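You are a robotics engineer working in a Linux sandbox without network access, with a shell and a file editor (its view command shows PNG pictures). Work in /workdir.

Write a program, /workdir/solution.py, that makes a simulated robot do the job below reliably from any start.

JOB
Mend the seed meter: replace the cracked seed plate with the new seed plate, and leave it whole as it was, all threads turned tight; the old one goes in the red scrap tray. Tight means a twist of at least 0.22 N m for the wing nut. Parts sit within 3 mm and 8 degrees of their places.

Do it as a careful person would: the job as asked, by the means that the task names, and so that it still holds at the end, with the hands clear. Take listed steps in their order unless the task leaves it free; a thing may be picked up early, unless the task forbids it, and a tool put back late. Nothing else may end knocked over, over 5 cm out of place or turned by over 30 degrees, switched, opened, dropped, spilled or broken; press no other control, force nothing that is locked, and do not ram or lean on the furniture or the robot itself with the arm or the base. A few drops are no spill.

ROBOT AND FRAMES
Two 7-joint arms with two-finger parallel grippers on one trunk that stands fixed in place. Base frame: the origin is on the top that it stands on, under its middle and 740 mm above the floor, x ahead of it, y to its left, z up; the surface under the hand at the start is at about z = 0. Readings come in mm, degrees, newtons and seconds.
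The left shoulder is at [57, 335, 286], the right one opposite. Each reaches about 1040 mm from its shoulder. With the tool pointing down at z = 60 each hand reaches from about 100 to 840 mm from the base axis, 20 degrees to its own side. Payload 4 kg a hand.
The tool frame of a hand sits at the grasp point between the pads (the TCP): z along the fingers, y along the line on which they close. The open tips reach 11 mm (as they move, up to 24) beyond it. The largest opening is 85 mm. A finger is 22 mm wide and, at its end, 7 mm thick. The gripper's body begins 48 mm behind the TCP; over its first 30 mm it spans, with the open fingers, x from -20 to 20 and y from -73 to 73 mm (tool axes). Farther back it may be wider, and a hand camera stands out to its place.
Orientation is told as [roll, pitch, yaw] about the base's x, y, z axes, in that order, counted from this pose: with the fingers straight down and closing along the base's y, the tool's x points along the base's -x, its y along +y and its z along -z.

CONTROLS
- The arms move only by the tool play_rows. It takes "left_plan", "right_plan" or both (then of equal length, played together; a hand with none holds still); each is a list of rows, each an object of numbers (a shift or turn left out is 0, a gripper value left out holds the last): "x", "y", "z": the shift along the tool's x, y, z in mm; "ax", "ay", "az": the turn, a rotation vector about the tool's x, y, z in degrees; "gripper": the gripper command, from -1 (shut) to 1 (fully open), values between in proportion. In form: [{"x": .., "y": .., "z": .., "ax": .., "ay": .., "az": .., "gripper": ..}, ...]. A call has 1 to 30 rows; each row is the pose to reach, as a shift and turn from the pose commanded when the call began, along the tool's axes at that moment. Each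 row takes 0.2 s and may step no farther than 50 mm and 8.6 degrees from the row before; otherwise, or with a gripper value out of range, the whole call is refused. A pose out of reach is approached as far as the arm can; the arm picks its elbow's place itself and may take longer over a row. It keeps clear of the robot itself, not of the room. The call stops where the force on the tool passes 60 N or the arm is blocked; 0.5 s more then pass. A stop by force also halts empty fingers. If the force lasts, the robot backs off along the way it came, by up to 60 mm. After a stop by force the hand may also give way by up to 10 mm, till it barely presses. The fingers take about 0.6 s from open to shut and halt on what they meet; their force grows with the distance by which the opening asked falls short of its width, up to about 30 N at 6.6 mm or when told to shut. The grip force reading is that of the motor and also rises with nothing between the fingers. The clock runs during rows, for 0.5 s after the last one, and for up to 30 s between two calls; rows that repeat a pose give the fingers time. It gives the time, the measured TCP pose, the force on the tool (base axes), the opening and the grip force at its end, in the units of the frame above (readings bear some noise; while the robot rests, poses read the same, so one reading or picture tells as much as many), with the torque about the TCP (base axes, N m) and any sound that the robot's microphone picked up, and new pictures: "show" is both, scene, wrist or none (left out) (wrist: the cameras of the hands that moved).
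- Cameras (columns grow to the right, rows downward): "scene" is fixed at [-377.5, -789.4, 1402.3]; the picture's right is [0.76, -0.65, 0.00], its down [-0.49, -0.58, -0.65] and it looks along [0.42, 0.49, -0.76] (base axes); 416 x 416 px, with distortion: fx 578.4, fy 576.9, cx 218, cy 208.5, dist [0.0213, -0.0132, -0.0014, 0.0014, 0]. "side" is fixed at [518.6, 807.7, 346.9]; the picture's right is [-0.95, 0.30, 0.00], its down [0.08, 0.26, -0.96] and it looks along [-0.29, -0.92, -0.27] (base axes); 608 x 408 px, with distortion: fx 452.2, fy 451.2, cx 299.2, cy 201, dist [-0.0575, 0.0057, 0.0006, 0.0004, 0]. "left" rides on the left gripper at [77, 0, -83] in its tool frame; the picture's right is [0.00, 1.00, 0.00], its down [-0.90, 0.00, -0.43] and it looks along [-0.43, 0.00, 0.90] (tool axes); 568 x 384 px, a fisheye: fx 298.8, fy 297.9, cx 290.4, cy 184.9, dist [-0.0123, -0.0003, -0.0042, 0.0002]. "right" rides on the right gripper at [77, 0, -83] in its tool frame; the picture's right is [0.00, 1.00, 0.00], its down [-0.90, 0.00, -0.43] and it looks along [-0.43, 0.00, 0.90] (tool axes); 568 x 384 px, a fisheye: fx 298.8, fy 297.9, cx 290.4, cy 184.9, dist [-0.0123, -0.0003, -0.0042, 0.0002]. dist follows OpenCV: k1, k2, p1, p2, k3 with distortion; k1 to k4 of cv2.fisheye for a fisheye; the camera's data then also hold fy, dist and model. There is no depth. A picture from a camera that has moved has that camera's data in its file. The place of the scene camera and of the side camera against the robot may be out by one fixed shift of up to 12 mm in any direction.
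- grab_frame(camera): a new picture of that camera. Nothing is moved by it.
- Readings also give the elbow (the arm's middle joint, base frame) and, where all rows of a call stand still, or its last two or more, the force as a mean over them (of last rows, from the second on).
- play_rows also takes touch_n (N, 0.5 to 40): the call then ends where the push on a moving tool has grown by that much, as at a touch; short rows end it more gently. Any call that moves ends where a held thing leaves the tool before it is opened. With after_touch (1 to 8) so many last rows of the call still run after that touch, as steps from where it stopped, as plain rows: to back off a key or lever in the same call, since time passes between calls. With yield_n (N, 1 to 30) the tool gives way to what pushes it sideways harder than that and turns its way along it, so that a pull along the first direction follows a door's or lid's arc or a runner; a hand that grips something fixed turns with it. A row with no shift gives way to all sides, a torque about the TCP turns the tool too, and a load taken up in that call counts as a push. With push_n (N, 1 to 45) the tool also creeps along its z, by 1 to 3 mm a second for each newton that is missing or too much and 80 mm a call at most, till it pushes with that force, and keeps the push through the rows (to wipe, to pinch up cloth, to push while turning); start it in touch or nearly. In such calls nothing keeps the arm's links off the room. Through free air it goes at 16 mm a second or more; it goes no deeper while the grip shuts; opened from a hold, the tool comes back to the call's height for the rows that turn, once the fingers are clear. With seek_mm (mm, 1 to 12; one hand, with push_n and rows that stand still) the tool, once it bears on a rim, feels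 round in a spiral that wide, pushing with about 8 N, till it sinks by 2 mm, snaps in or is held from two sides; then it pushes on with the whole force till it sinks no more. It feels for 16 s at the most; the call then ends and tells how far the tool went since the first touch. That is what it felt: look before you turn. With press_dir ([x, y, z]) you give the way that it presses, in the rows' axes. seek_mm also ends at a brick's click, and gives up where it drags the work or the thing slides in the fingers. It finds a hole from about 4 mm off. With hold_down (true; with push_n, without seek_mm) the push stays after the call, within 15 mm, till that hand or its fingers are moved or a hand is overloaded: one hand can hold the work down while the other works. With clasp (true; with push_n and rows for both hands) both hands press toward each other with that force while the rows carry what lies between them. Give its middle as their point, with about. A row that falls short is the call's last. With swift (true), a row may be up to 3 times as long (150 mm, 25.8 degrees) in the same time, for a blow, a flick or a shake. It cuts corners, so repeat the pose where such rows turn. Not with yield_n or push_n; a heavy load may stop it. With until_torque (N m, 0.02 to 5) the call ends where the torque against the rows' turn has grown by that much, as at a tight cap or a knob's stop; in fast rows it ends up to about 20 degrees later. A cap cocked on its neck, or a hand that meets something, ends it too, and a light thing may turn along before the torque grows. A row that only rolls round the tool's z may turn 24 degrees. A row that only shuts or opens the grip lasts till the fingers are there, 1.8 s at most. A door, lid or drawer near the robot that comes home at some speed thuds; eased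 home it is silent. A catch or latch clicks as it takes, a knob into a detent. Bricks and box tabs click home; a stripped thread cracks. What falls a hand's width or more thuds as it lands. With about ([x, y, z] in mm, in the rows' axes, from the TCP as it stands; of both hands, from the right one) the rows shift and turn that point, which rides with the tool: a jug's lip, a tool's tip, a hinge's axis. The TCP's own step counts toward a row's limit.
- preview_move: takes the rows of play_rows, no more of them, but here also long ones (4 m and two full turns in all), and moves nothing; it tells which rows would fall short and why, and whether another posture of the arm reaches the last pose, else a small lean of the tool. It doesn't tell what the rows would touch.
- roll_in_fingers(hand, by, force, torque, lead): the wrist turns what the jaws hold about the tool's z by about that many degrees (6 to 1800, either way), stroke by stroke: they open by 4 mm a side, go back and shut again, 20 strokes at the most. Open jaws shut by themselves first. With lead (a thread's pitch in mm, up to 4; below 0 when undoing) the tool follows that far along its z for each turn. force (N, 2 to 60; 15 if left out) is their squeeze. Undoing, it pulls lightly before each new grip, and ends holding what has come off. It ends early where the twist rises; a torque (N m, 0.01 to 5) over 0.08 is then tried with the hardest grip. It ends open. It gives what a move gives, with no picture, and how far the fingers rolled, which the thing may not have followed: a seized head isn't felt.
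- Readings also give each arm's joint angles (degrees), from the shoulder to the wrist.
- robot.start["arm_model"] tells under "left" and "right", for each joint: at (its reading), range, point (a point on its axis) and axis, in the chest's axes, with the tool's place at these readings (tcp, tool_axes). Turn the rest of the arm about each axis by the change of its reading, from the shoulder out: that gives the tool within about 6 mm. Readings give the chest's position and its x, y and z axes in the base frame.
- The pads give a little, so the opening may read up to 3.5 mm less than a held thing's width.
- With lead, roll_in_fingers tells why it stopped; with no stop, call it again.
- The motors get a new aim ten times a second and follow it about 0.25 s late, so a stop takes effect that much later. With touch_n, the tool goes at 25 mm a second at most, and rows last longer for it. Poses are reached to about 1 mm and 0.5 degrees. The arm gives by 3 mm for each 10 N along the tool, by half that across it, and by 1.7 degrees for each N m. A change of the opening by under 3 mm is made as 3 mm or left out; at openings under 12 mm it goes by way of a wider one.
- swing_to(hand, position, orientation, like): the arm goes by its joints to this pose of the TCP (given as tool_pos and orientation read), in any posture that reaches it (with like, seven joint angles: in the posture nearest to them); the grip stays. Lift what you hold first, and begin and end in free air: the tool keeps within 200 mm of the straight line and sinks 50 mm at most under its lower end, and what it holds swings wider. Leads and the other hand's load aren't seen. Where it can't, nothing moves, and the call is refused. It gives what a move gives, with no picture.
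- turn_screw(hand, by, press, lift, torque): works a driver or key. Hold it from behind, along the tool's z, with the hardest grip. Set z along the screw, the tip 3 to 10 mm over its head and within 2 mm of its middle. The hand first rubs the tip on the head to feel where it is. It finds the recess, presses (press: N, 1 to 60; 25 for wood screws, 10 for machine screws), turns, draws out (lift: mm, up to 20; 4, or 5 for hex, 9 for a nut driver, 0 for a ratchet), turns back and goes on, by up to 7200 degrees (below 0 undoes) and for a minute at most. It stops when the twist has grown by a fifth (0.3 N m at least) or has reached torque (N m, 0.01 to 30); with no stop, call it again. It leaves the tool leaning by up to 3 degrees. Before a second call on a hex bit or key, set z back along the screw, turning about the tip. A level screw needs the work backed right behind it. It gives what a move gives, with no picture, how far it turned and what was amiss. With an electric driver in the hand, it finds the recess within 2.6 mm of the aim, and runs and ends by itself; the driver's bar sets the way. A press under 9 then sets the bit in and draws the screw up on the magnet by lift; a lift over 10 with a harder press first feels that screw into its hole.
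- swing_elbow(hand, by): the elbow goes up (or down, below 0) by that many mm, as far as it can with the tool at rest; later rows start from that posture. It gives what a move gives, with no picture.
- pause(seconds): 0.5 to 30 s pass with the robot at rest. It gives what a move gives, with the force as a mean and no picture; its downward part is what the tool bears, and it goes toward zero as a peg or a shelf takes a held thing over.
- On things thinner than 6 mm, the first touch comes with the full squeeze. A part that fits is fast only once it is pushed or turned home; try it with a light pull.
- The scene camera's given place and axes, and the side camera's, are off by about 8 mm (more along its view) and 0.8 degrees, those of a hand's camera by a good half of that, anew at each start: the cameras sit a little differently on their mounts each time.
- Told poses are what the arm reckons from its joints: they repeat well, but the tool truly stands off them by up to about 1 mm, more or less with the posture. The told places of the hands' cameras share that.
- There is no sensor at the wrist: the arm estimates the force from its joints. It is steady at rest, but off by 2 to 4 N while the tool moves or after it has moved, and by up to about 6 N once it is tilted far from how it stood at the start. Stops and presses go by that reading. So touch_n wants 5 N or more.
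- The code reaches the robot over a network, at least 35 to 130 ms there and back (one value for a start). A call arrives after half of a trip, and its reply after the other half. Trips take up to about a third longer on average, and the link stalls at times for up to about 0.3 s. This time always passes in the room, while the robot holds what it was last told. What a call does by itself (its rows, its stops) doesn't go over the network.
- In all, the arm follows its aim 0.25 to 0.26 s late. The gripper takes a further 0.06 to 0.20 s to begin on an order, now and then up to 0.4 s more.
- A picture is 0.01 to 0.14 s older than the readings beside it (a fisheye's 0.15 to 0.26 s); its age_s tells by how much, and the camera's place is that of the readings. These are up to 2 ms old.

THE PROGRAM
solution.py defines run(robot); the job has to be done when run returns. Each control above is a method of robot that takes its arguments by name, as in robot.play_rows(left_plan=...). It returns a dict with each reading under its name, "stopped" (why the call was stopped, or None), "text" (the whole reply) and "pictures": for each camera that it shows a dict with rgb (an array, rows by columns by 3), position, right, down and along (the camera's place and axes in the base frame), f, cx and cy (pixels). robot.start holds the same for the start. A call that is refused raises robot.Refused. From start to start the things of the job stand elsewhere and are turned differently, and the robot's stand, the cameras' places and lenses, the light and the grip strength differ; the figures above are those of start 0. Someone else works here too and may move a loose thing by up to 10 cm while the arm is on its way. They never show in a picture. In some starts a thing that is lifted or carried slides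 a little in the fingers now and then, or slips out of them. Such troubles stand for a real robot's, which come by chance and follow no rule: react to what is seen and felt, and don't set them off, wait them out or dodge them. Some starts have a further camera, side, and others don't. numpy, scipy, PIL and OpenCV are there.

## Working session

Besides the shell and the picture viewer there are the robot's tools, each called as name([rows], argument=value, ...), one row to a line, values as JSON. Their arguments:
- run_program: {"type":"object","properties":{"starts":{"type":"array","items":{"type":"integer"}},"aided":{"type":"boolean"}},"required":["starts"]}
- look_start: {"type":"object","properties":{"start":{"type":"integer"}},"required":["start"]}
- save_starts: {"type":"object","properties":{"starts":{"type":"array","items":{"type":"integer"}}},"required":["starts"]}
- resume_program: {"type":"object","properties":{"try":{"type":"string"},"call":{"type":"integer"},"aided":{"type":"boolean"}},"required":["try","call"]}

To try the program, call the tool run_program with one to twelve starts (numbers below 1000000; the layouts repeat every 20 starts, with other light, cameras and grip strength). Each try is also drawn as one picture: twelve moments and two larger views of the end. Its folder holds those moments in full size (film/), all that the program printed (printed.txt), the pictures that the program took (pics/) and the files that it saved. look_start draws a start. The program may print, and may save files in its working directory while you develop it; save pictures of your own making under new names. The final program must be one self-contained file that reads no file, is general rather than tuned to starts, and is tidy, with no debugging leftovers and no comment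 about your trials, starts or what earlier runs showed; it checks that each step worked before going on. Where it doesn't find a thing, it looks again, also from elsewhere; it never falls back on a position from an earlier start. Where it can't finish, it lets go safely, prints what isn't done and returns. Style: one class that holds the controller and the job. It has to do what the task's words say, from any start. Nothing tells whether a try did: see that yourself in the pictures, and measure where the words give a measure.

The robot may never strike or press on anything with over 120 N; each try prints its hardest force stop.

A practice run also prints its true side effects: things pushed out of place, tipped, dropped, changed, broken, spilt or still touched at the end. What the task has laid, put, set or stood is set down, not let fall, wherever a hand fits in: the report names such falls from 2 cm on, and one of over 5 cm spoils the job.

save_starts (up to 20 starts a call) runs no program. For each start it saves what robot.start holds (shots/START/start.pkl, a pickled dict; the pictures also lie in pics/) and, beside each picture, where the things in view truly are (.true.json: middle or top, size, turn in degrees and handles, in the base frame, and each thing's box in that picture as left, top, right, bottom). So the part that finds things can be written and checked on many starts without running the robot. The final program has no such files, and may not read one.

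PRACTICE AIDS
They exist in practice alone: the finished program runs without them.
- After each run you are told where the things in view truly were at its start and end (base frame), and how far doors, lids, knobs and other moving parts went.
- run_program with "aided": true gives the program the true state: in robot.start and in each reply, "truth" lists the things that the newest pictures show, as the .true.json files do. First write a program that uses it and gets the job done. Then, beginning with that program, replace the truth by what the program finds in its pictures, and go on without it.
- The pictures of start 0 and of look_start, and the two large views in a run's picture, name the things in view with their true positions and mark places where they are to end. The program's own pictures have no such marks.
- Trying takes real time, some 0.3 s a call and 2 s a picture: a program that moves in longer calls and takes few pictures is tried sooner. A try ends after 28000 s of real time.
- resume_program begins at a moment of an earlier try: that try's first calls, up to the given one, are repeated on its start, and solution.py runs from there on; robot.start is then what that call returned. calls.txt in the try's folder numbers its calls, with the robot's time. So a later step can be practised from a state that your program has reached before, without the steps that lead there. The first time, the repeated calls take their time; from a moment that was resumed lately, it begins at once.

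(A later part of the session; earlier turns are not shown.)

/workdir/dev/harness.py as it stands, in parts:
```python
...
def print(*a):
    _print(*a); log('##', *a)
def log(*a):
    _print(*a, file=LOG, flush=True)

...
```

run_program(starts=[63,64,65,66,67,68,69,70,71,72,73,74], aided=false)

```text
start 63: the program ran to its end; ended at 587 s after 295 calls; force stops 0; side effects: none; picture: runs/024_start63/film.png
truly, at the start (base frame, mm): seed plate middle [129.0, 171.0, 11.0], turned -16.0 degrees; cut-off brush middle [354.0, -50.0, 51.0], turned -90.0 degrees; hub cone middle [290.0, -50.0, 68.0], turned -90.0 degrees; wing nut middle [290.0, -50.0, 89.0], turned -90.0 degrees; cracked seed plate middle [290.0, -50.0, 47.0], turned -90.0 degrees; red scrap tray top [310.0, -340.0, 4.0], turned -90.0 degrees; leaflet middle [572.0, -138.0, 133.0], turned -78.0 degrees; red scrap tray middle [310.0, -340.0, 13.0], turned -90.0 degrees; oil bottle middle [665.0, -550.0, 109.0], turned -84.0 degrees
truly, at the end (base frame, mm): seed plate middle [290.0, -49.0, 47.0], turned -30.0 degrees; cut-off brush middle [354.0, -50.0, 51.0], turned -90.0 degrees; hub cone middle [290.0, -50.0, 68.0], turned -96.0 degrees; wing nut middle [290.0, -50.0, 89.0], turned -22.0 degrees; cracked seed plate middle [310.0, -340.0, 15.0], turned -90.0 degrees; red scrap tray top [310.0, -340.0, 4.0], turned -90.0 degrees
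fit the new plate: the new plate slipped out of the fingers
The seed meter is mended.
sim 587.3 real 1082 calls 295

start 64: the program ran to its end; ended at 561 s after 267 calls; force stops 0; side effects: none; picture: runs/024_start64/film.png
truly, at the start (base frame, mm): seed plate middle [72.0, 144.0, 11.0], turned 119.0 degrees; cut-off brush middle [304.0, -50.0, 51.0], turned -90.0 degrees; hub cone middle [240.0, -50.0, 68.0], turned -90.0 degrees; wing nut middle [240.0, -50.0, 89.0], turned -90.0 degrees; cracked seed plate middle [240.0, -50.0, 47.0], turned -90.0 degrees; red scrap tray top [260.0, -340.0, 4.0], turned -90.0 degrees; leaflet middle [515.0, -56.0, 133.0], turned -77.0 degrees; red scrap tray middle [260.0, -340.0, 13.0], turned -90.0 degrees; oil bottle middle [615.0, -550.0, 109.0], turned -84.0 degrees; squeeze bottle middle [592.0, -670.0, 86.0], turned -71.0 degrees
truly, at the end (base frame, mm): seed plate middle [241.0, -50.0, 47.0], turned 90.0 degrees; cut-off brush middle [305.0, -50.0, 51.0], turned -90.0 degrees; hub cone middle [240.0, -50.0, 68.0], turned -91.0 degrees; wing nut middle [240.0, -50.0, 89.0], turned 9.0 degrees; cracked seed plate middle [261.0, -339.0, 15.0], turned -90.0 degrees; red scrap tray top [260.0, -340.0, 4.0], turned -90.0 degrees; leaflet middle [515.0, -56.0, 133.0], turned -77.0 degrees
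The seed meter is mended.
sim 561.2 real 1043 calls 267

start 65: the program ran to its end; ended at 562 s after 294 calls; force stops 0; side effects: none; picture: runs/024_start65/film.png
truly, at the start (base frame, mm): seed plate middle [327.0, 415.0, 11.0], turned 171.0 degrees; cut-off brush middle [354.0, 50.0, 51.0], turned -90.0 degrees; hub cone middle [290.0, 50.0, 68.0], turned -90.0 degrees; wing nut middle [290.0, 50.0, 89.0], turned -90.0 degrees; cracked seed plate middle [290.0, 50.0, 47.0], turned -90.0 degrees; red scrap tray top [310.0, -240.0, 4.0], turned -90.0 degrees; leaflet middle [548.0, -14.0, 133.0], turned -97.0 degrees; red scrap tray middle [310.0, -240.0, 13.0], turned -90.0 degrees
truly, at the end (base frame, mm): seed plate middle [290.0, 50.0, 47.0], turned 150.0 degrees; cut-off brush middle [355.0, 50.0, 51.0], turned -90.0 degrees; hub cone middle [289.0, 50.0, 68.0], turned -91.0 degrees; wing nut middle [290.0, 50.0, 89.0], turned 117.0 degrees; cracked seed plate middle [311.0, -239.0, 15.0], turned -90.0 degrees; red scrap tray top [310.0, -240.0, 4.0], turned -90.0 degrees
The seed meter is mended.
sim 562.0 real 1067 calls 294

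start 66: the program ran to its end; ended at 585 s after 288 calls; force stops 0; side effects: none; picture: runs/024_start66/film.png
truly, at the start (base frame, mm): seed plate middle [164.0, 170.0, 11.0], turned -118.0 degrees; cut-off brush middle [354.0, -50.0, 51.0], turned -90.0 degrees; hub cone middle [290.0, -50.0, 68.0], turned -90.0 degrees; wing nut middle [290.0, -50.0, 89.0], turned -90.0 degrees; cracked seed plate middle [290.0, -50.0, 47.0], turned -90.0 degrees; red scrap tray top [310.0, -340.0, 4.0], turned -90.0 degrees; oil bottle middle [665.0, -550.0, 109.0], turned -84.0 degrees; leaflet middle [534.0, 69.0, 133.0], turned -89.0 degrees; red scrap tray middle [310.0, -340.0, 13.0], turned -90.0 degrees; squeeze bottle middle [642.0, -670.0, 86.0], turned -71.0 degrees
truly, at the end (base frame, mm): seed plate middle [290.0, -49.0, 47.0], turned -90.0 degrees; cut-off brush middle [354.0, -50.0, 51.0], turned -90.0 degrees; hub cone middle [289.0, -50.0, 68.0], turned -91.0 degrees; wing nut middle [290.0, -50.0, 89.0], turned -8.0 degrees; cracked seed plate middle [309.0, -341.0, 15.0], turned -91.0 degrees; red scrap tray top [310.0, -340.0, 4.0], turned -90.0 degrees; leaflet middle [534.0, 69.0, 133.0], turned -89.0 degrees
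The seed meter is mended.
sim 585.1 real 1143 calls 288

start 67: the program ran to its end; ended at 1211 s after 588 calls; force stops 0; side effects: none; picture: runs/024_start67/film.png
truly, at the start (base frame, mm): seed plate middle [275.0, 247.0, 11.0], turned 3.0 degrees; cut-off brush middle [355.0, 50.0, 51.0], turned -90.0 degrees; hub cone middle [290.0, 50.0, 68.0], turned -90.0 degrees; wing nut middle [290.0, 50.0, 89.0], turned -90.0 degrees; cracked seed plate middle [290.0, 50.0, 47.0], turned -90.0 degrees; red scrap tray top [310.0, -240.0, 4.0], turned -90.0 degrees; leaflet middle [555.0, 83.0, 133.0], turned -77.0 degrees; red scrap tray middle [310.0, -240.0, 13.0], turned -90.0 degrees; oil bottle middle [665.0, -450.0, 109.0], turned -84.0 degrees
truly, at the end (base frame, mm): seed plate middle [290.0, 49.0, 47.0], turned 30.0 degrees; cut-off brush middle [354.0, 50.0, 51.0], turned -90.0 degrees; hub cone middle [291.0, 50.0, 68.0], turned -89.0 degrees; wing nut middle [290.0, 50.0, 89.0], turned 0.0 degrees; cracked seed plate middle [309.0, -243.0, 15.0], turned -90.0 degrees; red scrap tray top [310.0, -240.0, 4.0], turned -90.0 degrees; leaflet middle [555.0, 83.0, 133.0], turned -77.0 degrees; red scrap tray middle [310.0, -240.0, 13.0], turned -90.0 degrees
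put on and tighten the wing nut: the nut slipped out of the fingers
put on and tighten the wing nut: the nut slipped out of the fingers
put on and tighten the wing nut: the nut slipped out of the fingers
put on and tighten the wing nut: the nut slipped out of the fingers
put on and tighten the wing nut: the nut slipped out of the fingers
put on and tighten the wing nut: the nut slipped out of the fingers
put on and tighten the wing nut: the nut slipped out of the fingers
put on and tighten the wing nut: the nut slipped out of the fingers
GUARD
sim 1210.5 real 2404 calls 589

start 68: the program ran to its end; ended at 505 s after 262 calls; force stops 0; side effects: none; picture: runs/024_start68/film.png
truly, at the start (base frame, mm): seed plate middle [217.0, 417.0, 11.0], turned -12.0 degrees; cut-off brush middle [355.0, 100.0, 51.0], turned -90.0 degrees; hub cone middle [290.0, 100.0, 68.0], turned -90.0 degrees; wing nut middle [290.0, 100.0, 89.0], turned -90.0 degrees; cracked seed plate middle [290.0, 100.0, 47.0], turned -90.0 degrees; red scrap tray top [310.0, -190.0, 4.0], turned -90.0 degrees; leaflet middle [579.0, 122.0, 133.0], turned -84.0 degrees; red scrap tray middle [310.0, -190.0, 13.0], turned -90.0 degrees; oil bottle middle [654.0, 720.0, 109.0], turned -113.0 degrees
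truly, at the end (base frame, mm): seed plate middle [290.0, 99.0, 47.0], turned -30.0 degrees; cut-off brush middle [354.0, 99.0, 51.0], turned -90.0 degrees; hub cone middle [291.0, 99.0, 68.0], turned -91.0 degrees; wing nut middle [290.0, 100.0, 89.0], turned 29.0 degrees; cracked seed plate middle [312.0, -193.0, 15.0], turned -90.0 degrees; red scrap tray top [310.0, -190.0, 4.0], turned -90.0 degrees; leaflet middle [579.0, 122.0, 133.0], turned -84.0 degrees
The seed meter is mended.
sim 505.1 real 1017 calls 262

start 69: the program ran to its end; ended at 743 s after 371 calls; force stops 0; side effects: none; picture: runs/024_start69/film.png
truly, at the start (base frame, mm): seed plate middle [301.0, 266.0, 11.0], turned -122.0 degrees; cut-off brush middle [304.0, 0.0, 51.0], turned -90.0 degrees; hub cone middle [240.0, 0.0, 68.0], turned -90.0 degrees; wing nut middle [240.0, 0.0, 89.0], turned -90.0 degrees; cracked seed plate middle [240.0, 0.0, 47.0], turned -90.0 degrees; red scrap tray top [260.0, -290.0, 4.0], turned -90.0 degrees; leaflet middle [548.0, -62.0, 133.0], turned -84.0 degrees; red scrap tray middle [260.0, -290.0, 13.0], turned -90.0 degrees
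truly, at the end (base frame, mm): seed plate middle [241.0, 0.0, 47.0], turned -150.0 degrees; cut-off brush middle [304.0, 0.0, 51.0], turned -90.0 degrees; hub cone middle [240.0, 0.0, 68.0], turned -91.0 degrees; wing nut middle [240.0, 0.0, 89.0], turned 26.0 degrees; cracked seed plate middle [262.0, -291.0, 15.0], turned -90.0 degrees; red scrap tray top [260.0, -290.0, 4.0], turned -90.0 degrees; leaflet middle [548.0, -62.0, 133.0], turned -84.0 degrees
put on and tighten the wing nut: the nut slipped out of the fingers
put on and tighten the wing nut: the nut slipped out of the fingers
The seed meter is mended.
sim 742.6 real 1525 calls 371

start 70: the program ran to its end; ended at 658 s after 314 calls; force stops 0; side effects: none; picture: runs/024_start70/film.png
truly, at the start (base frame, mm): seed plate middle [217.0, 289.0, 11.0], turned 101.0 degrees; cut-off brush middle [355.0, 50.0, 51.0], turned -90.0 degrees; hub cone middle [290.0, 50.0, 68.0], turned -90.0 degrees; wing nut middle [290.0, 50.0, 89.0], turned -90.0 degrees; cracked seed plate middle [290.0, 50.0, 47.0], turned -90.0 degrees; red scrap tray top [310.0, -240.0, 4.0], turned -90.0 degrees; leaflet middle [552.0, 163.0, 133.0], turned -72.0 degrees; red scrap tray middle [310.0, -240.0, 13.0], turned -90.0 degrees; oil bottle middle [654.0, 670.0, 109.0], turned -113.0 degrees
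truly, at the end (base frame, mm): seed plate middle [290.0, 50.0, 47.0], turned 90.0 degrees; cut-off brush middle [354.0, 49.0, 51.0], turned -90.0 degrees; hub cone middle [290.0, 50.0, 68.0], turned -91.0 degrees; wing nut middle [290.0, 50.0, 89.0], turned -154.0 degrees; cracked seed plate middle [312.0, -238.0, 15.0], turned -90.0 degrees; red scrap tray top [310.0, -240.0, 4.0], turned -90.0 degrees; red scrap tray middle [310.0, -240.0, 13.0], turned -90.0 degrees
put on and tighten the wing nut: the nut slipped out of the fingers
The seed meter is mended.
sim 657.7 real 1252 calls 314

start 71: the program ran to its end; ended at 511 s after 268 calls; force stops 0; side effects: none; picture: runs/024_start71/film.png
truly, at the start (base frame, mm): seed plate middle [244.0, 153.0, 11.0], turned -173.0 degrees; cut-off brush middle [254.0, -50.0, 51.0], turned -90.0 degrees; hub cone middle [190.0, -50.0, 68.0], turned -90.0 degrees; wing nut middle [190.0, -50.0, 89.0], turned -90.0 degrees; cracked seed plate middle [190.0, -50.0, 47.0], turned -90.0 degrees; red scrap tray top [210.0, -340.0, 4.0], turned -90.0 degrees; oil bottle middle [565.0, -550.0, 109.0], turned -84.0 degrees; leaflet middle [472.0, -166.0, 133.0], turned -101.0 degrees; squeeze bottle middle [542.0, -670.0, 86.0], turned -71.0 degrees; red scrap tray middle [210.0, -340.0, 13.0], turned -90.0 degrees
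truly, at the end (base frame, mm): seed plate middle [190.0, -51.0, 47.0], turned -150.0 degrees; cut-off brush middle [255.0, -49.0, 51.0], turned -91.0 degrees; hub cone middle [191.0, -50.0, 68.0], turned -90.0 degrees; wing nut middle [190.0, -50.0, 89.0], turned 29.0 degrees; cracked seed plate middle [208.0, -339.0, 15.0], turned -90.0 degrees; red scrap tray top [210.0, -340.0, 4.0], turned -90.0 degrees
The seed meter is mended.
sim 511.2 real 1044 calls 268

start 72: the program ran to its end; ended at 552 s after 266 calls; force stops 0; side effects: none; picture: runs/024_start72/film.png
truly, at the start (base frame, mm): seed plate middle [14.0, 147.0, 11.0], turned -21.0 degrees; cut-off brush middle [304.0, 100.0, 51.0], turned -90.0 degrees; hub cone middle [240.0, 100.0, 68.0], turned -90.0 degrees; wing nut middle [240.0, 100.0, 89.0], turned -90.0 degrees; cracked seed plate middle [240.0, 100.0, 47.0], turned -90.0 degrees; red scrap tray top [260.0, -190.0, 4.0], turned -90.0 degrees; leaflet middle [491.0, -24.0, 133.0], turned -95.0 degrees; red scrap tray middle [260.0, -190.0, 13.0], turned -90.0 degrees; oil bottle middle [604.0, 720.0, 109.0], turned -113.0 degrees
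truly, at the end (base frame, mm): seed plate middle [240.0, 100.0, 47.0], turned -30.0 degrees; cut-off brush middle [304.0, 99.0, 51.0], turned -90.0 degrees; hub cone middle [240.0, 100.0, 68.0], turned -91.0 degrees; wing nut middle [240.0, 100.0, 89.0], turned 175.0 degrees; cracked seed plate middle [261.0, -190.0, 15.0], turned -90.0 degrees; red scrap tray top [260.0, -190.0, 4.0], turned -90.0 degrees; leaflet middle [491.0, -24.0, 133.0], turned -95.0 degrees
The seed meter is mended.
sim 551.9 real 1015 calls 266

start 73: the program ran to its end; ended at 537 s after 267 calls; force stops 0; side effects: none; picture: runs/024_start73/film.png
truly, at the start (base frame, mm): seed plate middle [187.0, 157.0, 11.0], turned 156.0 degrees; cut-off brush middle [354.0, -100.0, 51.0], turned -90.0 degrees; hub cone middle [290.0, -100.0, 68.0], turned -90.0 degrees; wing nut middle [290.0, -100.0, 89.0], turned -90.0 degrees; cracked seed plate middle [290.0, -100.0, 47.0], turned -90.0 degrees; red scrap tray top [310.0, -390.0, 4.0], turned -90.0 degrees; leaflet middle [534.0, -184.0, 133.0], turned -91.0 degrees; red scrap tray middle [310.0, -390.0, 13.0], turned -90.0 degrees; oil bottle middle [665.0, -600.0, 109.0], turned -84.0 degrees
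truly, at the end (base frame, mm): seed plate middle [290.0, -100.0, 47.0], turned 150.0 degrees; cut-off brush middle [354.0, -100.0, 51.0], turned -90.0 degrees; hub cone middle [290.0, -100.0, 68.0], turned -91.0 degrees; wing nut middle [290.0, -100.0, 89.0], turned 157.0 degrees; cracked seed plate middle [311.0, -389.0, 15.0], turned -90.0 degrees; red scrap tray top [310.0, -390.0, 4.0], turned -90.0 degrees
The seed meter is mended.
sim 537.1 real 1016 calls 267

start 74: the program ran to its end; ended at 715 s after 362 calls; force stops 0; side effects: none; picture: runs/024_start74/film.png
truly, at the start (base frame, mm): seed plate middle [217.0, 170.0, 11.0], turned -45.0 degrees; cut-off brush middle [354.0, 0.0, 51.0], turned -90.0 degrees; hub cone middle [290.0, 0.0, 68.0], turned -90.0 degrees; wing nut middle [290.0, 0.0, 89.0], turned -90.0 degrees; cracked seed plate middle [290.0, 0.0, 47.0], turned -90.0 degrees; red scrap tray top [310.0, -290.0, 4.0], turned -90.0 degrees; leaflet middle [570.0, 109.0, 133.0], turned -96.0 degrees; red scrap tray middle [310.0, -290.0, 13.0], turned -90.0 degrees
truly, at the end (base frame, mm): seed plate middle [289.0, 0.0, 47.0], turned -30.0 degrees; cut-off brush middle [355.0, -1.0, 51.0], turned -90.0 degrees; hub cone middle [290.0, 0.0, 68.0], turned -90.0 degrees; wing nut middle [290.0, 0.0, 89.0], turned 52.0 degrees; cracked seed plate middle [311.0, -289.0, 15.0], turned -90.0 degrees; red scrap tray top [310.0, -290.0, 4.0], turned -90.0 degrees
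take off the wing nut: the nut slipped out of the fingers
put the cracked plate in the scrap tray: the old plate slipped out of the fingers
put on and tighten the wing nut: the nut slipped out of the fingers
The seed meter is mended.
sim 715.2 real 1447 calls 362
```

```bash
cd /workdir; awk '/^== put on and tighten/,0' runs/024_start67/log.txt | grep -E "^##|plan |goal |note nut|load nut|EXC|grasp>grip|^==" | cut -c1-200
```

```text
== put on and tighten the wing nut 342.5 call 184
   plan nut left pick [120.3 -47.5  28. ] 166 pitch 0 w 17 cost 1 cpu 0.4
   note nut 0.92 [120.3 -47.3   0.1] yaw -171.9 tilt 0.4 None
191 352.3 bring>carry>grasp>grip l [120.2 -47.1  27.9] [ -0.2   0.5 165.7] w 16.9 F [ 1.2 -0.3 -0.4] Tz -0.09 J [ 78  37  -4 119   7  25 -74]  
   load nut  [ 0.   0.1 -0. ] [-0.  0. -0.] at [120.9 -47.5 102. ] yaw -172.1 tilt 0.3
   goal nut insert [290.7  49.1 105.8] 158 pitch 0 tilt 0 cost 10
195 tighten_nut>fit>bring>carry>put_down>move EXC the nut slipped out of the fingers time_s: 356.5 | left_tool_pos: [210.4, 3.9, 130.1] | left_orientation: [0.1, 0.0, 161.3] | left_force: [0.4, -0.8, 
## put on and tighten the wing nut: the nut slipped out of the fingers
   note nut 0.88 [89.2 -9.7 -1.5] yaw 169.4 tilt 1.7 None
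   note nut 0.77 [89.1 -9.8 -1.6] yaw -10.6 tilt 0.9 None
   plan nut left pick [92.9 -9.2 27.7] -168 pitch -9 w 17 cost 20 cpu 0.3
   note nut 0.85 [ 87.8 -10.   -1.2] yaw -11.0 tilt 0.6 None
217 412.9 bring>carry>grasp>grip l [ 92.1 -10.6  28.3] [  -0.2   -8.4 -168.2] w 16.9 F [-0.1 -0.3 -1.4] Tz -0.14 J [ 71  35  -8 126 -12  20 -78]  
219 tighten_nut>fit>bring>carry>lift>move EXC the nut slipped out of the fingers time_s: 414.7 | left_tool_pos: [91.6, -10.0, 105.8] | left_orientation: [-0.1, -8.4, -168.2] | left_force: [0.7, -1.2, 
## put on and tighten the wing nut: the nut slipped out of the fingers
   note nut 0.67 [89.1  5.5  7.1] yaw 171.2 tilt 88.9 None
   plan nut left pick [90.  14.4 24.6] -169 pitch -8 w 17 cost 54 cpu 0.3
   note nut 0.76 [88.5  5.3  7.9] yaw 172.8 tilt 88.9 None
235 459.2 bring>carry>grasp>grip l [89.1 14.1 25.7] [   0.1   -8.  -169. ] w 21.3 F [ 1.3 -0.7  0. ] Tz -0.29 J [ 71  34  -8 131 -14  16 -75]  
   load nut SLID [ 0.8  0.2 -2.3] [-0.   1.1  0.7] at [ 90.4   3.6 112.9] yaw 170.9 tilt 89.0
   goal nut set_down [119.2 -46.4  27. ] 180 pitch 0 tilt 89 cost 362
   load nut  [0.1 0.1 0.1] [-0.  -0.2  0.1] at [119.6 -56.6 113.6] yaw 152.2 tilt 89.1
   note nut 0.79 [120.5 -57.6   8. ] yaw 158.8 tilt 90.2 None
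   plan nut left pick [120.6 -39.8  21.1] 90 pitch 0 w 44 cost 93 cpu 0.6
   note nut 0.69 [120.9 -57.3   8.5] yaw 159.8 tilt 89.9 None
259 518.3 bring>carry>grasp>grip l [121.1 -40.1  22. ] [ 0.   0.  89.6] w 43.2 F [ 0.3 -0.5  1.1] Tz -0.04 J [ 73  38 -10 120  15  24  -5]  
   load nut SLID [ 1.  -0.  -1.5] [-0.4  0.6 -0.2] at [121.7 -58.4 111.5] yaw 157.5 tilt 90.4
   goal nut set_down [119.2 125.   26.9] 90 pitch -22 tilt 69 cost 340
   load nut  [-0.1  0.1  0.1] [-0.6 -0.2 -0.2] at [119.  112.1 110.8] yaw 159.6 tilt 67.9
   note nut 0.75 [118.8 115.3   8.5] yaw 160.2 tilt 90.5 None
   plan nut right pick [118.8 133.1  21.1] -90 pitch 0 w 44 cost 84 cpu 0.5
   note nut 0.82 [119.2 115.5   8.9] yaw 160.9 tilt 90.6 None
293 599.9 bring>carry>grasp>grip r [119.7 133.3  22.3] [  0.   -0.2 -90.3] w 42.9 F [ 0.6 -0.3  3.5] Tz 0.02 J [ 83  44   0 102   0  35   8]  
295 tighten_nut>fit>bring>carry>lift>move EXC the nut slipped out of the fingers time_s: 602.1 | left_tool_pos: [86.1, 628.4, 389.7] | left_orientation: [-0.1, 0.0, -5.1] | left_force: [0.0, 0.0, -1.6
## put on and tighten the wing nut: the nut slipped out of the fingers
   note nut 0.85 [186.5  94.6   9. ] yaw -40.4 tilt 89.6 None
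   plan nut right pick [179.2  90.2  30.8] -59 pitch 0 w 17 cost 59 cpu 0.3
   note nut 0.84 [186.3  94.4   9.2] yaw -40.5 tilt 89.6 None
310 626.6 bring>carry>grasp>grip r [179.7  90.3  32.2] [  0.2   0.1 -58.7] w 17.7 F [1.1 1.5 5.1] Tz -0.08 J [ 62  42 -18 108  22  34  28]  
   load nut UNSURE [0. 0. 0.] [-0. -0. -0.] at [186.6  93.9 109.9] yaw -40.4 tilt 89.4
   goal nut set_down [120.8  60.4  32.4] -60 pitch 0 tilt 89 cost 162
   load nut UNSURE [0. 0. 0.] [-0. -0. -0.] at [127.   63.9 111.4] yaw -41.5 tilt 89.3
   note nut 0.79 [125.   67.8   9.1] yaw -23.8 tilt 89.1 None
   plan nut right pick [113.2  55.   23.3] -132 pitch 16 w 44 cost 119 cpu 0.6
   note nut 0.61 [124.6  67.8   9.1] yaw -23.5 tilt 89.0 None
334 678.0 bring>carry>grasp>grip r [113.   55.1  24.4] [   0.    15.9 -132.6] w 43.2 F [0.9 1.9 4.9] Tz -0.05 J [103  36  16 130  25   3 -68]  
   load nut  [0.2 0.3 0.1] [ 0.   0.  -0.1] at [125.5  68.1 110.9] yaw -24.4 tilt 89.2
   goal nut set_down [123.6  66.4  28.6] -120 pitch -40 tilt 33 cost 264
   load nut SLID [-0.4  0.3 -1.2] [-0.   0.4  0.1] at [122.7  64.8 108. ] yaw -11.4 tilt 33.8
   note nut 0.84 [121.6  61.7   0.4] yaw -13.6 tilt 0.9 None
   plan nut right pick [121.2  61.7  28.4] -36 pitch -1 w 17 cost 13 cpu 0.3
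   note nut 0.90 [121.5  61.5   0.2] yaw -13.4 tilt 0.8 None
358 717.8 bring>carry>grasp>grip r [121.   61.6  28.3] [  0.4  -0.7 -35.4] w 16.9 F [0.3 0.3 1.4] Tz -0.06 J [ 68  40 -19 116  27  29  37]  
360 tighten_nut>fit>bring>carry>lift>move EXC the nut slipped out of the fingers time_s: 719.9 | left_tool_pos: [86.1, 628.4, 389.7] | left_orientation: [-0.1, 0.0, -5.1] | left_force: [0.0, -0.1, -1.
## put on and tighten the wing nut: the nut slipped out of the fingers
   note nut 0.83 [123.4  62.5   0.8] yaw 166.8 tilt 0.6 None
   plan nut right pick [123.4  62.8  28.8] -36 pitch 0 w 17 cost 22 cpu 0.3
   note nut 0.88 [123.2  62.6   0.6] yaw 166.7 tilt 0.2 None
376 748.6 bring>carry>grasp>grip r [123.   62.5  28.1] [ -0.4  -0.1 -35.7] w 16.9 F [1.7 1.2 2.9] Tz -0.07 J [ 67  40 -20 115  26  30  40]  
   load nut  [ 0. -0.  0.] [-0.  0. -0.] at [123.9  62.8 102.2] yaw 166.6 tilt 0.1
   goal nut insert [290.3  50.3 105.5] -53 pitch 0 tilt 0 cost 11
380 tighten_nut>fit>bring>carry>put_down>move EXC the nut slipped out of the fingers time_s: 752.7 | left_tool_pos: [86.1, 628.4, 389.7] | left_orientation: [-0.1, 0.0, -5.1] | left_force: [0.0, -0.1,
## put on and tighten the wing nut: the nut slipped out of the fingers
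   note nut 0.76 [124.7 131.7   8.8] yaw 109.9 tilt 90.3 None
   note nut 0.83 [124.6 131.4   9.3] yaw 108.3 tilt 89.7 None
   plan nut right pick [133.1 133.9  25.6] -91 pitch -8 w 17 cost 54 cpu 0.8
   note nut 0.86 [124.6 131.7   9.5] yaw 108.0 tilt 89.5 None
404 811.1 bring>carry>grasp>grip r [133.2 134.6  25.6] [  0.   -8.  -90.7] w 21.3 F [0.7 1.5 3.1] Tz 0.09 J [ 72  49 -16  92  17  50  -6]  
   load nut  [0.1 0.1 0.1] [ 0.  -0.  -0.1] at [123.5 131.4 110.7] yaw 110.4 tilt 89.5
   goal nut set_down [121.1  60.5  27.6] -90 pitch 0 tilt 89 cost 360
   load nut  [0.  0.1 0. ] [ 0.  0. -0.] at [111.2  59.6 112.9] yaw 119.4 tilt 89.1
   note nut 0.82 [112.8  59.9   9.5] yaw 111.6 tilt 89.8 None
   plan nut right pick [130.6  60.4  21.1] -178 pitch 0 w 44 cost 74 cpu 0.9
   note nut 0.87 [112.9  60.1   9.8] yaw 110.6 tilt 90.0 None
428 852.7 bring>carry>grasp>grip r [131.2  60.3  22.4] [   0.     0.2 -178.2] w 42.9 F [-0.4  1.3  4.7] Tz -0.13 J [ 80  38   0 116   0  26 -77]  
430 tighten_nut>fit>bring>carry>lift>move EXC the nut slipped out of the fingers time_s: 854.8 | left_tool_pos: [86.1, 628.4, 389.7] | left_orientation: [-0.1, 0.0, -5.1] | left_force: [0.1, -0.1, -1.
## put on and tighten the wing nut: the nut slipped out of the fingers
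   note nut 0.86 [ 74.3 106.1   9.7] yaw -179.1 tilt 89.7 None
   plan nut right pick [ 70.  116.6  25.8] 161 pitch 24 w 17 cost 77 cpu 0.6
   note nut 0.90 [ 74.4 106.7   9.9] yaw -179.5 tilt 89.3 None
447 891.0 bring>carry>grasp>grip r [ 70.2 116.7  26.9] [  0.2  24.2 160.9] w 20.8 F [1.3 1.4 3. ] Tz -0.25 J [ 102   49    0   95   26   53 -141]  
   load nut UNSURE [0. 0. 0.] [-0. -0. -0.] at [ 74.2 106.2 110.1] yaw -172.7 tilt 89.1
   goal nut set_down [120.8  59.1  34. ] 150 pitch 0 tilt 86 cost 144
   load nut UNSURE [0. 0. 0.] [-0. -0. -0.] at [116.7  52.4 117.7] yaw -160.3 tilt 86.1
   note nut 0.81 [103.6  61.    9. ] yaw 127.2 tilt 90.0 None
   plan nut right pick [112.5  65.3  25.5] -33 pitch 16 w 17 cost 71 cpu 0.7
   note nut 0.95 [103.3  60.8   9.2] yaw 127.3 tilt 89.8 None
471 938.7 bring>carry>grasp>grip r [111.8  64.5  26.2] [ -0.1  15.7 -33. ] w 21.3 F [1.  0.2 4.6] Tz -0.05 J [ 60  39 -15 121 -18  18  93]  
   load nut SLID [ 1.   0.3 -0.8] [ -0.3 -15.9  -0.4] at [100.9  61.6 111.8] yaw 108.4 tilt 88.3
   goal nut set_down [122.  119.4  34.7] -30 pitch 0 tilt 88 cost 352
   load nut SLID [ 0.3 -0.  -0.8] [-0.   3.4 -0.4] at [115.6 112.5 120.9] yaw 99.9 tilt 87.6
   note nut 0.80 [119.4 111.6   9.2] yaw 129.7 tilt 89.9 None
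   plan nut right pick [128.9 126.6  21.1] -122 pitch 0 w 44 cost 80 cpu 1.2
   note nut 0.79 [119.4 111.5   9.2] yaw 129.8 tilt 90.1 None
494 986.9 bring>carry>grasp>grip r [128.5 126.1  22.5] [  -0.1    0.1 -122.7] w 42.9 F [2.4 1.9 4.9] Tz -0.11 J [ 77  43  -7 103   8  34 -31]  
496 tighten_nut>fit>bring>carry>lift>move EXC the nut slipped out of the fingers time_s: 989.4 | left_tool_pos: [86.1, 628.4, 389.7] | left_orientation: [-0.1, 0.0, -5.1] | left_force: [0.0, -0.4, -1.
## put on and tighten the wing nut: the nut slipped out of the fingers
   note nut 0.80 [120.1  55.4   9.7] yaw 82.9 tilt 90.5 None
   plan nut left pick [137.5  59.3  21.1] -167 pitch 0 w 44 cost 89 cpu 0.9
   note nut 0.81 [120.   54.8   9.7] yaw 83.6 tilt 90.7 None
514 1032.2 bring>carry>grasp>grip l [137.5  58.4  22.3] [  -0.1    0.4 -167.1] w 42.9 F [-0.2 -0.6  2. ] Tz -0.2 J [ 74  32   0 137   2  11 -89]  
   load nut  [0.1 0.  0.1] [-0. -0.  0.] at [119.4  55.2 110.7] yaw 82.9 tilt 90.7
   goal nut set_down [413.5 -96.   26.7] 180 pitch 62 tilt 29 cost 272
   load nut SLID [ 0.3 -0.1  1.2] [-0.1  0.5 -0.4] at [416.8 -95.8 106. ] yaw 70.3 tilt 28.4
523 tighten_nut>fit>bring>carry>put_down>set_down>move EXC the nut slipped out of the fingers time_s: 1049.8 | left_tool_pos: [413.0, -95.3, 25.6] | left_orientation: [0.2, 62.1, -179.8] | left_force:
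## put on and tighten the wing nut: the nut slipped out of the fingers
   note nut 0.90 [403.4 -95.9  -1. ] yaw 1.5 tilt 0.4 None
   plan nut left pick [403.5 -95.8  27. ] 24 pitch 0 w 17 cost 34 cpu 0.3
   note nut 0.88 [404.1 -95.8  -0.7] yaw 1.3 tilt 0.3 None
540 1085.2 bring>carry>grasp>grip l [404.1 -95.5  27.1] [-0.3  0.2 23.5] w 16.9 F [ 1.2  0.2 -1.2] Tz 0.02 J [ 50  50  -1  85   0  45 106]  
   load nut  [ 0.  -0.1 -0. ] [-0.  -0.  -0.1] at [404.5 -96.9 102.3] yaw 0.5 tilt 0.2
   goal nut insert [290.6  51.  105.8] 23 pitch 0 tilt 0 cost 9
   load nut SLID [ 1.5 -0.1 -2. ] [-0.   0.3 -0.4] at [288.8  49.6 104.4] yaw 0.3 tilt 0.4
   load nut  [-0.   0.2 -0. ] [0.1 0.  0. ] at [289.4  50.   96.3] yaw 0.2 tilt 0.5
   load nut  [-0.  0.  0.] [0. 0. 0.] at [289.6  49.9  96.4] yaw 0.2 tilt 0.1
   load nut  [ 0.  -0.1  0. ] [-0. -0. -0.] at [288.9  48.8  95.1] yaw 0.2 tilt 0.8
   note nut 0.96 [290.   49.4  86.8] yaw 0.2 tilt 0.7 None
   note nut 0.94 [290.7  49.6  86.7] yaw 0.4 tilt 0.4 None
564 1119.4 tighten_nut>reach_for_nut>grasp>grip l [290.7  49.5 114.8] [ -0.4   0.  157.5] w 16.9 F [ 2.   2.3 -0.3] Tz -0.02 J [ 86  29  48 119 -31  45   4]  
## GUARD
## sim 1210.5 real 2404 calls 589
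```

```bash
cd /workdir; for s in 69 70 74; do echo START $s; awk '/^== put on and tighten/,0' runs/024_start$s/log.txt | grep -E "^##|plan |goal |note nut|EXC|^==" | cut -c1-150; done
```

```text
START 69
== put on and tighten the wing nut 388.4 call 206
   plan nut left pick [359.8 154.8  28. ] -135 pitch 0 w 17 cost 2 cpu 0.5
   note nut 0.83 [360.2 154.5   0.1] yaw -112.5 tilt 0.2 None
   goal nut insert [239.6   1.1 105.7] -113 pitch 0 tilt 0 cost 13
217 tighten_nut>fit>bring>carry>put_down>move EXC the nut slipped out of the fingers time_s: 402.6 | left_tool_pos: [311.3, 91.7, 130.4] | left_orient
## put on and tighten the wing nut: the nut slipped out of the fingers
   note nut 0.83 [334.3 121.2   0.7] yaw 71.3 tilt 1.6 None
   plan nut left pick [334.  121.9  28.7] 49 pitch 1 w 17 cost 18 cpu 0.4
   note nut 0.92 [333.  121.4   0.7] yaw 71.1 tilt 1.4 None
   goal nut set_down [ 107.4 -167.3   28.7] 30 pitch 0 tilt 0 cost 7
   note nut 0.80 [ 106.9 -166.6    1.9] yaw 52.2 tilt 0.6 None
   plan nut left pick [ 106.6 -166.4   29.9] 30 pitch 0 w 17 cost 10 cpu 0.3
   note nut 0.89 [ 107.  -166.4    1.5] yaw 52.2 tilt 0.8 None
250 tighten_nut>fit>bring>carry>lift>move EXC the nut slipped out of the fingers time_s: 460.4 | left_tool_pos: [106.7, -165.7, 130.8] | left_orientat
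## put on and tighten the wing nut: the nut slipped out of the fingers
   note nut 0.78 [  92.1 -145.8    8.8] yaw -166.2 tilt 88.4 None
   plan nut left pick [  83.4 -132.9   22.5] -57 pitch 8 w 44 cost 102 cpu 0.5
   note nut 0.79 [  92.5 -145.3    8.5] yaw -165.4 tilt 88.7 None
   goal nut set_down [225.8 172.5  23.8] 30 pitch 74 tilt 23 cost 271
   note nut 0.28 [214.2 167.7   8. ] yaw 95.1 tilt 23.2 None
   note nut 0.85 [218.6 169.3  -0.3] yaw 99.7 tilt 0.3 None
   plan nut right pick [218.5 169.5  27.7] 122 pitch 0 w 17 cost 27 cpu 0.4
   note nut 0.87 [217.9 169.1  -0.5] yaw 99.7 tilt 0.4 None
   goal nut insert [240.    1.7 106.5] 112 pitch 0 tilt 0 cost 12
   note nut 0.92 [240.    0.4  85.1] yaw 89.3 tilt 0.3 None
   note nut 0.93 [239.4   0.4  85.2] yaw 89.6 tilt 0.3 None
   note nut 0.85 [239.7   0.4  77.6] yaw -153.7 tilt 0.3 None
== check the work 722.7 call 362
   note nut 0.82 [239.5   0.5  77.5] yaw -154.3 tilt 0.5 None
## The seed meter is mended.
== withdraw the hand 738.1 call 370
## sim 742.6 real 1525 calls 371
START 70
== put on and tighten the wing nut 395.0 call 195
   plan nut right pick [336.4 215.4  27.8] -91 pitch 0 w 17 cost 3 cpu 0.4
   note nut 0.89 [338.1 215.1  -0.1] yaw -113.4 tilt 0.2 None
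   goal nut insert [290.5  50.8 106. ] -97 pitch 0 tilt 0 cost 10
208 tighten_nut>fit>bring>carry>put_down>move EXC the nut slipped out of the fingers time_s: 415.6 | left_tool_pos: [86.4, 628.4, 389.3] | left_orient
## put on and tighten the wing nut: the nut slipped out of the fingers
   note nut 0.74 [304.  211.9  10.7] yaw 74.9 tilt 90.9 None
   plan nut right pick [319.  208.1  24.2] 166 pitch 8 w 44 cost 36 cpu 1.0
   note nut 0.74 [303.8 212.1  10.7] yaw 74.8 tilt 90.9 None
   goal nut set_down [314.2 215.2  23.6] 180 pitch 74 tilt 25 cost 274
   note nut 0.36 [322.  218.2   8.2] yaw -88.5 tilt 25.1 None
   note nut 0.83 [321.3 216.6   1.4] yaw 90.6 tilt 0.7 None
   plan nut right pick [321.2 216.9  29.4] -67 pitch -1 w 17 cost 12 cpu 0.4
   note nut 0.93 [320.9 216.1   1.2] yaw 90.6 tilt 0.5 None
   goal nut insert [290.6  50.6 105.6] -68 pitch 0 tilt 0 cost 9
   note nut 0.95 [290.7  50.2  86.7] yaw 89.9 tilt 0.5 None
   note nut 0.93 [290.7  50.5  86.6] yaw 90.0 tilt 0.4 None
   note nut 0.92 [290.8  50.7  79.2] yaw -154.4 tilt 0.3 None
== check the work 637.4 call 305
   note nut 0.76 [291.2  50.4  78.5] yaw -154.7 tilt 0.1 None
## The seed meter is mended.
== withdraw the hand 652.3 call 313
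## sim 657.7 real 1252 calls 314
START 74
== put on and tighten the wing nut 409.2 call 209
   plan nut left pick [376.  152.2  27.2] 112 pitch -1 w 17 cost 1 cpu 0.4
   note nut 0.93 [376.3 153.1  -0.5] yaw 135.0 tilt 0.7 None
218 tighten_nut>fit>bring>carry>lift>move EXC the nut slipped out of the fingers time_s: 420.0 | left_tool_pos: [376.3, 152.4, 104.4] | left_orientati
## put on and tighten the wing nut: the nut slipped out of the fingers
   note nut 0.80 [399.5 167.4   7.3] yaw 166.4 tilt 89.0 None
   plan nut right pick [404.1 174.5  23.8] -33 pitch 0 w 17 cost 51 cpu 0.4
   note nut 0.86 [398.5 166.9   7.6] yaw 165.8 tilt 89.0 None
   goal nut set_down [348.3 168.8  25.6] -30 pitch 0 tilt 89 cost 362
   note nut 0.85 [344.6 160.4   9.8] yaw 171.7 tilt 90.1 None
   plan nut right pick [353.2 175.9  21.1] -119 pitch 0 w 44 cost 44 cpu 0.7
   note nut 0.85 [345.2 161.4   9.9] yaw 170.5 tilt 90.5 None
   goal nut set_down [339.1 167.5  23.7] 180 pitch 74 tilt 18 cost 254
   note nut 0.36 [342.2 170.3   5.9] yaw 106.2 tilt 16.9 None
   note nut 0.85 [347.5 169.6   0.9] yaw 109.3 tilt 0.7 None
   plan nut right pick [347.3 169.9  28.9] -93 pitch -1 w 17 cost 1 cpu 0.4
   note nut 0.94 [348.  170.    0.4] yaw 109.2 tilt 0.4 None
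   goal nut insert [289.3  -0.5 105.8] -83 pitch 0 tilt 0 cost 11
   note nut 0.93 [289.    0.5  85.9] yaw 120.1 tilt 0.4 None
   note nut 0.97 [289.4   0.4  85.6] yaw 120.2 tilt 0.4 None
   note nut 0.89 [289.1   0.1  77.4] yaw -127.4 tilt 0.3 None
== check the work 698.8 call 353
   note nut 0.90 [288.9   0.1  77.8] yaw -127.7 tilt 0.2 None
## The seed meter is mended.
== withdraw the hand 711.9 call 361
## sim 715.2 real 1447 calls 362
```

```bash
cd /workdir; cat dev/slips.py | head -40; cat > dev/slips2.py <<'EOF'
import glob, re, collections, sys
tot = collections.Counter(); sl = collections.Counter(); slid = collections.Counter()
for f in sorted(glob.glob('runs/02[2-9]_*/log.txt') + glob.glob('runs/03*/log.txt')):
    seq = []; name = None; step = ''
    for line in open(f):
        if line.startswith('=='): step = line
        m = re.match(r'\s+plan (\w+( plate)?) \w+ pick.* w (\S+)', line)
        if m: name = m.group(1) + ('' if m.group(3) in ('17', '52', '33.6') else m.group(3))
        if 'LOOK' in line and 'lift>look' in line:
            n = 'nut-off' if 'pull_nut_off' in line else name
            seq.append([n, '']); tot[n] += 1
        if 'SLID' in line and seq: seq[-1][1] += '~'
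        if 'EXC' in line and 'slipped' in line and seq:
            seq[-1][1] += 'X' + ('L' if 'lift>move' in line else 'D' if 'set_down' in line else ''); sl[seq[-1][0]] += 1
    for n, m in seq:
        if '~' in m: slid[n] += 1
    print(f.split('/')[1], ' '.join(n.replace(' plate', '').replace('nut-off', 'N') + m for n, m in seq))
for n in tot: print(n, tot[n], 'slips', sl[n], 'slides', slid[n])
EOF
python3 dev/slips2.py
```

```text
import re,sys,glob,collections
N=collections.Counter(); S=collections.defaultdict(list)
for f in sorted(sum([glob.glob(f'runs/{p}*/log.txt') for p in sys.argv[1:]],[])):
    key=None
    for l in open(f):
        m=re.match(r'   plan (.*?) (left|right) pick .* w (\S+)',l)
        if m: plan=(m[1],m[3])
        if 'reach_for_nut>grasp>grip' in l: plan=('nut','stud')
        if 'lift>look>look' in l: key=plan; N[key]+=1
        if 'EXC' in l and 'slipped' in l: S[key].append(f.split('/')[1][1:].replace('_start','s')+':'+l.split()[0]+':'+l.split()[1].split('>')[-2])
for k in sorted(N): print(k,N[k],len(S[k]),' '.join(S[k])[:420])
022_start40 N cone brush old new brush cone nut
022_start41 N cone brush old new brush cone nut
022_start42 NX cone nut44X nut44XL brush old new brush cone nut
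022_start43 N cone brush~~~~
022_start44 N cone brush old new brush cone nut
022_start45 N cone brush brush~ oldX old new brush~ cone nut
022_start46 N cone brush old new brush cone nut
022_start47 N cone brush old new brush~ cone nut~
022_start48 N~ cone brush old new brush cone nut
022_start49 N cone brushX old new~ brush cone nut
022_start50 N cone brush old new brush cone nut~
022_start51 N cone brush brush~ old new brush~ cone nut
023_start43 N~ cone brush brush~ old new brush cone~ nut
023_start52 N nut~ cone brush~XD old new~ brush cone nut
023_start53 N cone brush old new brush cone nut
023_start54 N cone brush old newXL new brush cone nut
023_start55 N cone brush old new brush cone nut
023_start56 N~ coneX brush old new brush cone nut
023_start57 N cone brush old new brush~ cone nut
023_start58 N cone brush old new brush cone nut~~
023_start59 NX nut cone brush brush brush oldXL old new brush cone nut
023_start60 N cone brush brush brush brush brush brush~ brushX oldXL old new brush~ cone nut
023_start61 NXL N cone brush brush brush old new~ brush cone nutXL nut44 nut~~
023_start62 N cone brush old new brush cone nut
024_start63 N cone brush old newXL new~ brush cone nut
024_start64 N cone brush old new brush cone nut
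024_start65 N cone brush old new brush cone nut
024_start66 N cone~ brush old new brush cone nut
024_start67 N~ cone brush old new brush~ cone nutX nutXL nut~ nut44~ nut44XL nut nut44~ nutXL nutX nut nut44XL nut nut~~ nut44XL nut44~XD nut~
024_start68 N cone brush old new brush cone nut
024_start69 N cone brush old new brush cone nutX nut nutXL nut44 nut
024_start70 N cone brush~ old new brush cone nutX nut44 nut
024_start71 N cone brush old new brush cone nut~
024_start72 N cone brush old new brush~ cone nut
024_start73 N cone brush old new brush cone nut
024_start74 NX cone brush oldXL old new brush cone nutXL nut nut44~ nut
nut-off 37 slips 4 slides 4
cone 71 slips 1 slides 2
brush 84 slips 3 slides 14
old plate 39 slips 4 slides 0
new plate 37 slips 2 slides 4
nut 53 slips 9 slides 9
nut44 12 slips 6 slides 4
```

```bash
cd /workdir; grep -n -B4 -A3 "UNSURE" runs/024_start69/log.txt | cut -c1-200 | head -40; grep -c UNSURE runs/02[34]_*/log.txt | grep -v ":0"; grep -h UNSURE runs/02[34]_*/log.txt | cut -c1-150
```

```text
326-233 436.9 bring>carry>grasp>grip l [332.  122.5  29.3] [-1.1  0.9 48.5] w 17.2 F [ 0.2 -1.1  0. ] Tz 0.19 J [ 36  34  -1 127  -2  18  97]  
327-234 LOOK carry>lift>look>look
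328-235 439.2 bring>carry>lift>move l [332.3 122.2 130.4] [-1.1  0.9 48.5] w 17.2 F [-0.9 -0.6 -1.3] Tz 0.07 J [ 36  19   0 122  -2  38  97]  
329-236 LOOK look_at_load>look_at_load>look>look
330:   load nut UNSURE [0. 0. 0.] [ 0.  0. -0.] at [333.3 121.1 101.8] yaw 71.1 tilt 1.4
331-   goal nut set_down [ 107.4 -167.3   28.7] 30 pitch 0 tilt 0 cost 7
332-237 444.0 bring>carry>put_down>move l [ 107.  -167.5  130.8] [ 0.1  0.3 30.1] w 16.8 F [ 1.  -0.9 -0.1] Tz 0.14 J [80 36 -6 90  4 54 62]  
333-238 LOOK look_at_load>look_at_load>look>look
334:   load nut UNSURE [0. 0. 0.] [ 0.  0. -0.] at [ 107.5 -168.2  102.1] yaw 52.7 tilt 0.2
335-239 446.3 carry>put_down>set_down>move l [ 108.  -167.3   61.4] [ 0.1  0.3 30.1] w 16.8 F [ 0.7 -0.2  0.6] Tz 0.02 J [80 42 -6 94  6 44 61]  
336-240 449.4 carry>put_down>set_down>move l [ 107.5 -167.5   31.1] [ 0.1  0.  29.9] w 16.8 F [ 0.1 -0.7  0.5] Tz 0.06 J [81 46 -6 95  6 40 60] stopped in row 13 (left hand): the force on the tool cha
337-241 450.6 carry>put_down>release>grip l [ 107.5 -167.4   31. ] [ 0.1  0.  29.9] w 39.2 F [ 0.2 -0.8  0. ] Tz 0.07 J [81 46 -6 95  6 40 60]  
runs/024_start67/log.txt:4
runs/024_start69/log.txt:2
   load nut UNSURE [0. 0. 0.] [-0. -0. -0.] at [186.6  93.9 109.9] yaw -40.4 tilt 89.4
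   load nut UNSURE [0. 0. 0.] [-0. -0. -0.] at [127.   63.9 111.4] yaw -41.5 tilt 89.3
   load nut UNSURE [0. 0. 0.] [-0. -0. -0.] at [ 74.2 106.2 110.1] yaw -172.7 tilt 89.1
   load nut UNSURE [0. 0. 0.] [-0. -0. -0.] at [116.7  52.4 117.7] yaw -160.3 tilt 86.1
   load nut UNSURE [0. 0. 0.] [ 0.  0. -0.] at [333.3 121.1 101.8] yaw 71.1 tilt 1.4
   load nut UNSURE [0. 0. 0.] [ 0.  0. -0.] at [ 107.5 -168.2  102.1] yaw 52.7 tilt 0.2
```

```bash
cd /workdir; cat dev/l1.py dev/show.py dev/lib.py | head -120
```

```text
# overlay of the held part as estimated after the look: l1.py try call nextcall ...
import sys; sys.path.insert(0,'/workdir/dev')
from lib import *
ims=[]
for a in sys.argv[2:]:
    c,n=a.split(':'); v=lview(f'runs/{sys.argv[1]}/p{int(c):03d}.pkl'); d=pickle.load(open(f'runs/{sys.argv[1]}/p{int(n):03d}.pkl','rb'))
    ims.append(overlay(v,THINGS[d['held']].shape,v.tool@d['hold'],size=520,pad=50))
tile(ims,min(3,len(ims)),'v/l1.png')
# show.py out cols scale try:call ...   raw pictures from harness pickles
import sys, pickle, numpy as np, cv2
out, cols, sc = sys.argv[1], int(sys.argv[2]), float(sys.argv[3]); ims=[]
for a in sys.argv[4:]:
    t,c = a.split(':'); p = pickle.load(open(f'runs/{t}/p{int(c):03d}.pkl','rb'))
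    im = cv2.resize(p['pic']['rgb'][:,:,::-1].copy(), None, fx=sc, fy=sc, interpolation=cv2.INTER_CUBIC); cv2.putText(im,a,(5,15),0,0.5,(255,255,255),1); ims.append(im)
while len(ims)%cols: ims.append(ims[0]*0)
cv2.imwrite(out, np.vstack([np.hstack(ims[i:i+cols]) for i in range(0,len(ims),cols)]))
import pickle,glob,sys,time
def source(*names): return ''.join(open(f'/workdir/src/{n}.py').read() for n in names)
exec(source('a_geometry','b_things','c_vision'),globals())
_s=pickle.load(open('/workdir/shots/0/start.pkl','rb'))
def _tool(st,h):
    T=shift(*st[h+'_tool_pos']); T[:3,:3]=Rotation.from_euler('xyz',st[h+'_orientation'],degrees=True).as_matrix()@np.diag([-1,1,-1.]); return T
CAM=inverse(_tool(_s,'left'))@make_view(_s['pictures']['left'],np.eye(4),85).told
def lview(f,mount=np.eye(4),width=None):
    d=pickle.load(open(f,'rb')); st=d['state']; pic=d['pic']
    if 'tool' in d: T=d['tool']; width=d['width']; mount=d['mount']
    elif 'left_tool_pos' in st:
        h=min(('left','right'),key=lambda h: np.linalg.norm(np.array(st[h+'_tool_pos'])-pic['position'])); T=_tool(st,h); width=st[h+'_gripper_width']
    else: T=None; width=width or 85
    v=mounted(make_view(pic,T,width),mount); v.raw=pic['rgb']; v.name=f; v.width=width
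    if T is None: v.tool=v.told@inverse(CAM)
    v.truth={t['name']:t for t in (d.get('truth') or []) if 'centre' in t}; v.data=d
    return v
def overlay(view,shape,pose,others=(),size=400,pad=10,gamma=.7):
    e,b=seen_edges(view,shape,pose,others); uv=project(view,carried(pose,e[:,:3])); al=project(view,carried(pose,shape.points))
    lo=np.clip(al.min(0)-pad,0,[540,360]).astype(int); hi=np.maximum(np.minimum(al.max(0)+pad,[568,384]).astype(int),lo+20)
    sc=size/max(hi-lo); im=np.ascontiguousarray(view.raw[lo[1]:hi[1],lo[0]:hi[0],::-1]); im=(255*(im/255.)**gamma).astype(np.uint8)
    im=cv2.resize(im,None,fx=sc,fy=sc,interpolation=cv2.INTER_CUBIC)
    for p,k in zip(uv,b): cv2.circle(im,tuple(np.round(((p-lo+.5)*sc-.5)*16).astype(int).tolist()),18,(255,0,255) if k else (255,255,0),-1,cv2.LINE_AA,4)
    cv2.putText(im,getattr(view,'name','')[-26:],(2,12),0,.4,(0,255,255),1)
    return im
def tile(ims,cols,out):
    H=max(i.shape[0] for i in ims);W=max(i.shape[1] for i in ims)
    ims=[cv2.copyMakeBorder(i,0,H-i.shape[0],0,W-i.shape[1],0) for i in ims]
    while len(ims)%cols: ims.append(np.zeros_like(ims[0]))
    cv2.imwrite(out,np.vstack([np.hstack(ims[i:i+cols]) for i in range(0,len(ims),cols)]))
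np.set_printoptions(precision=2,suppress=True,linewidth=200)
```

```bash
cd /workdir; python3 dev/l1.py 024_start69 236:238 238:238 216:216 2>&1 | tail -3; python3 dev/l1.py 024_start69 234:236 236:238 238:238
```

```text
(no output)
```

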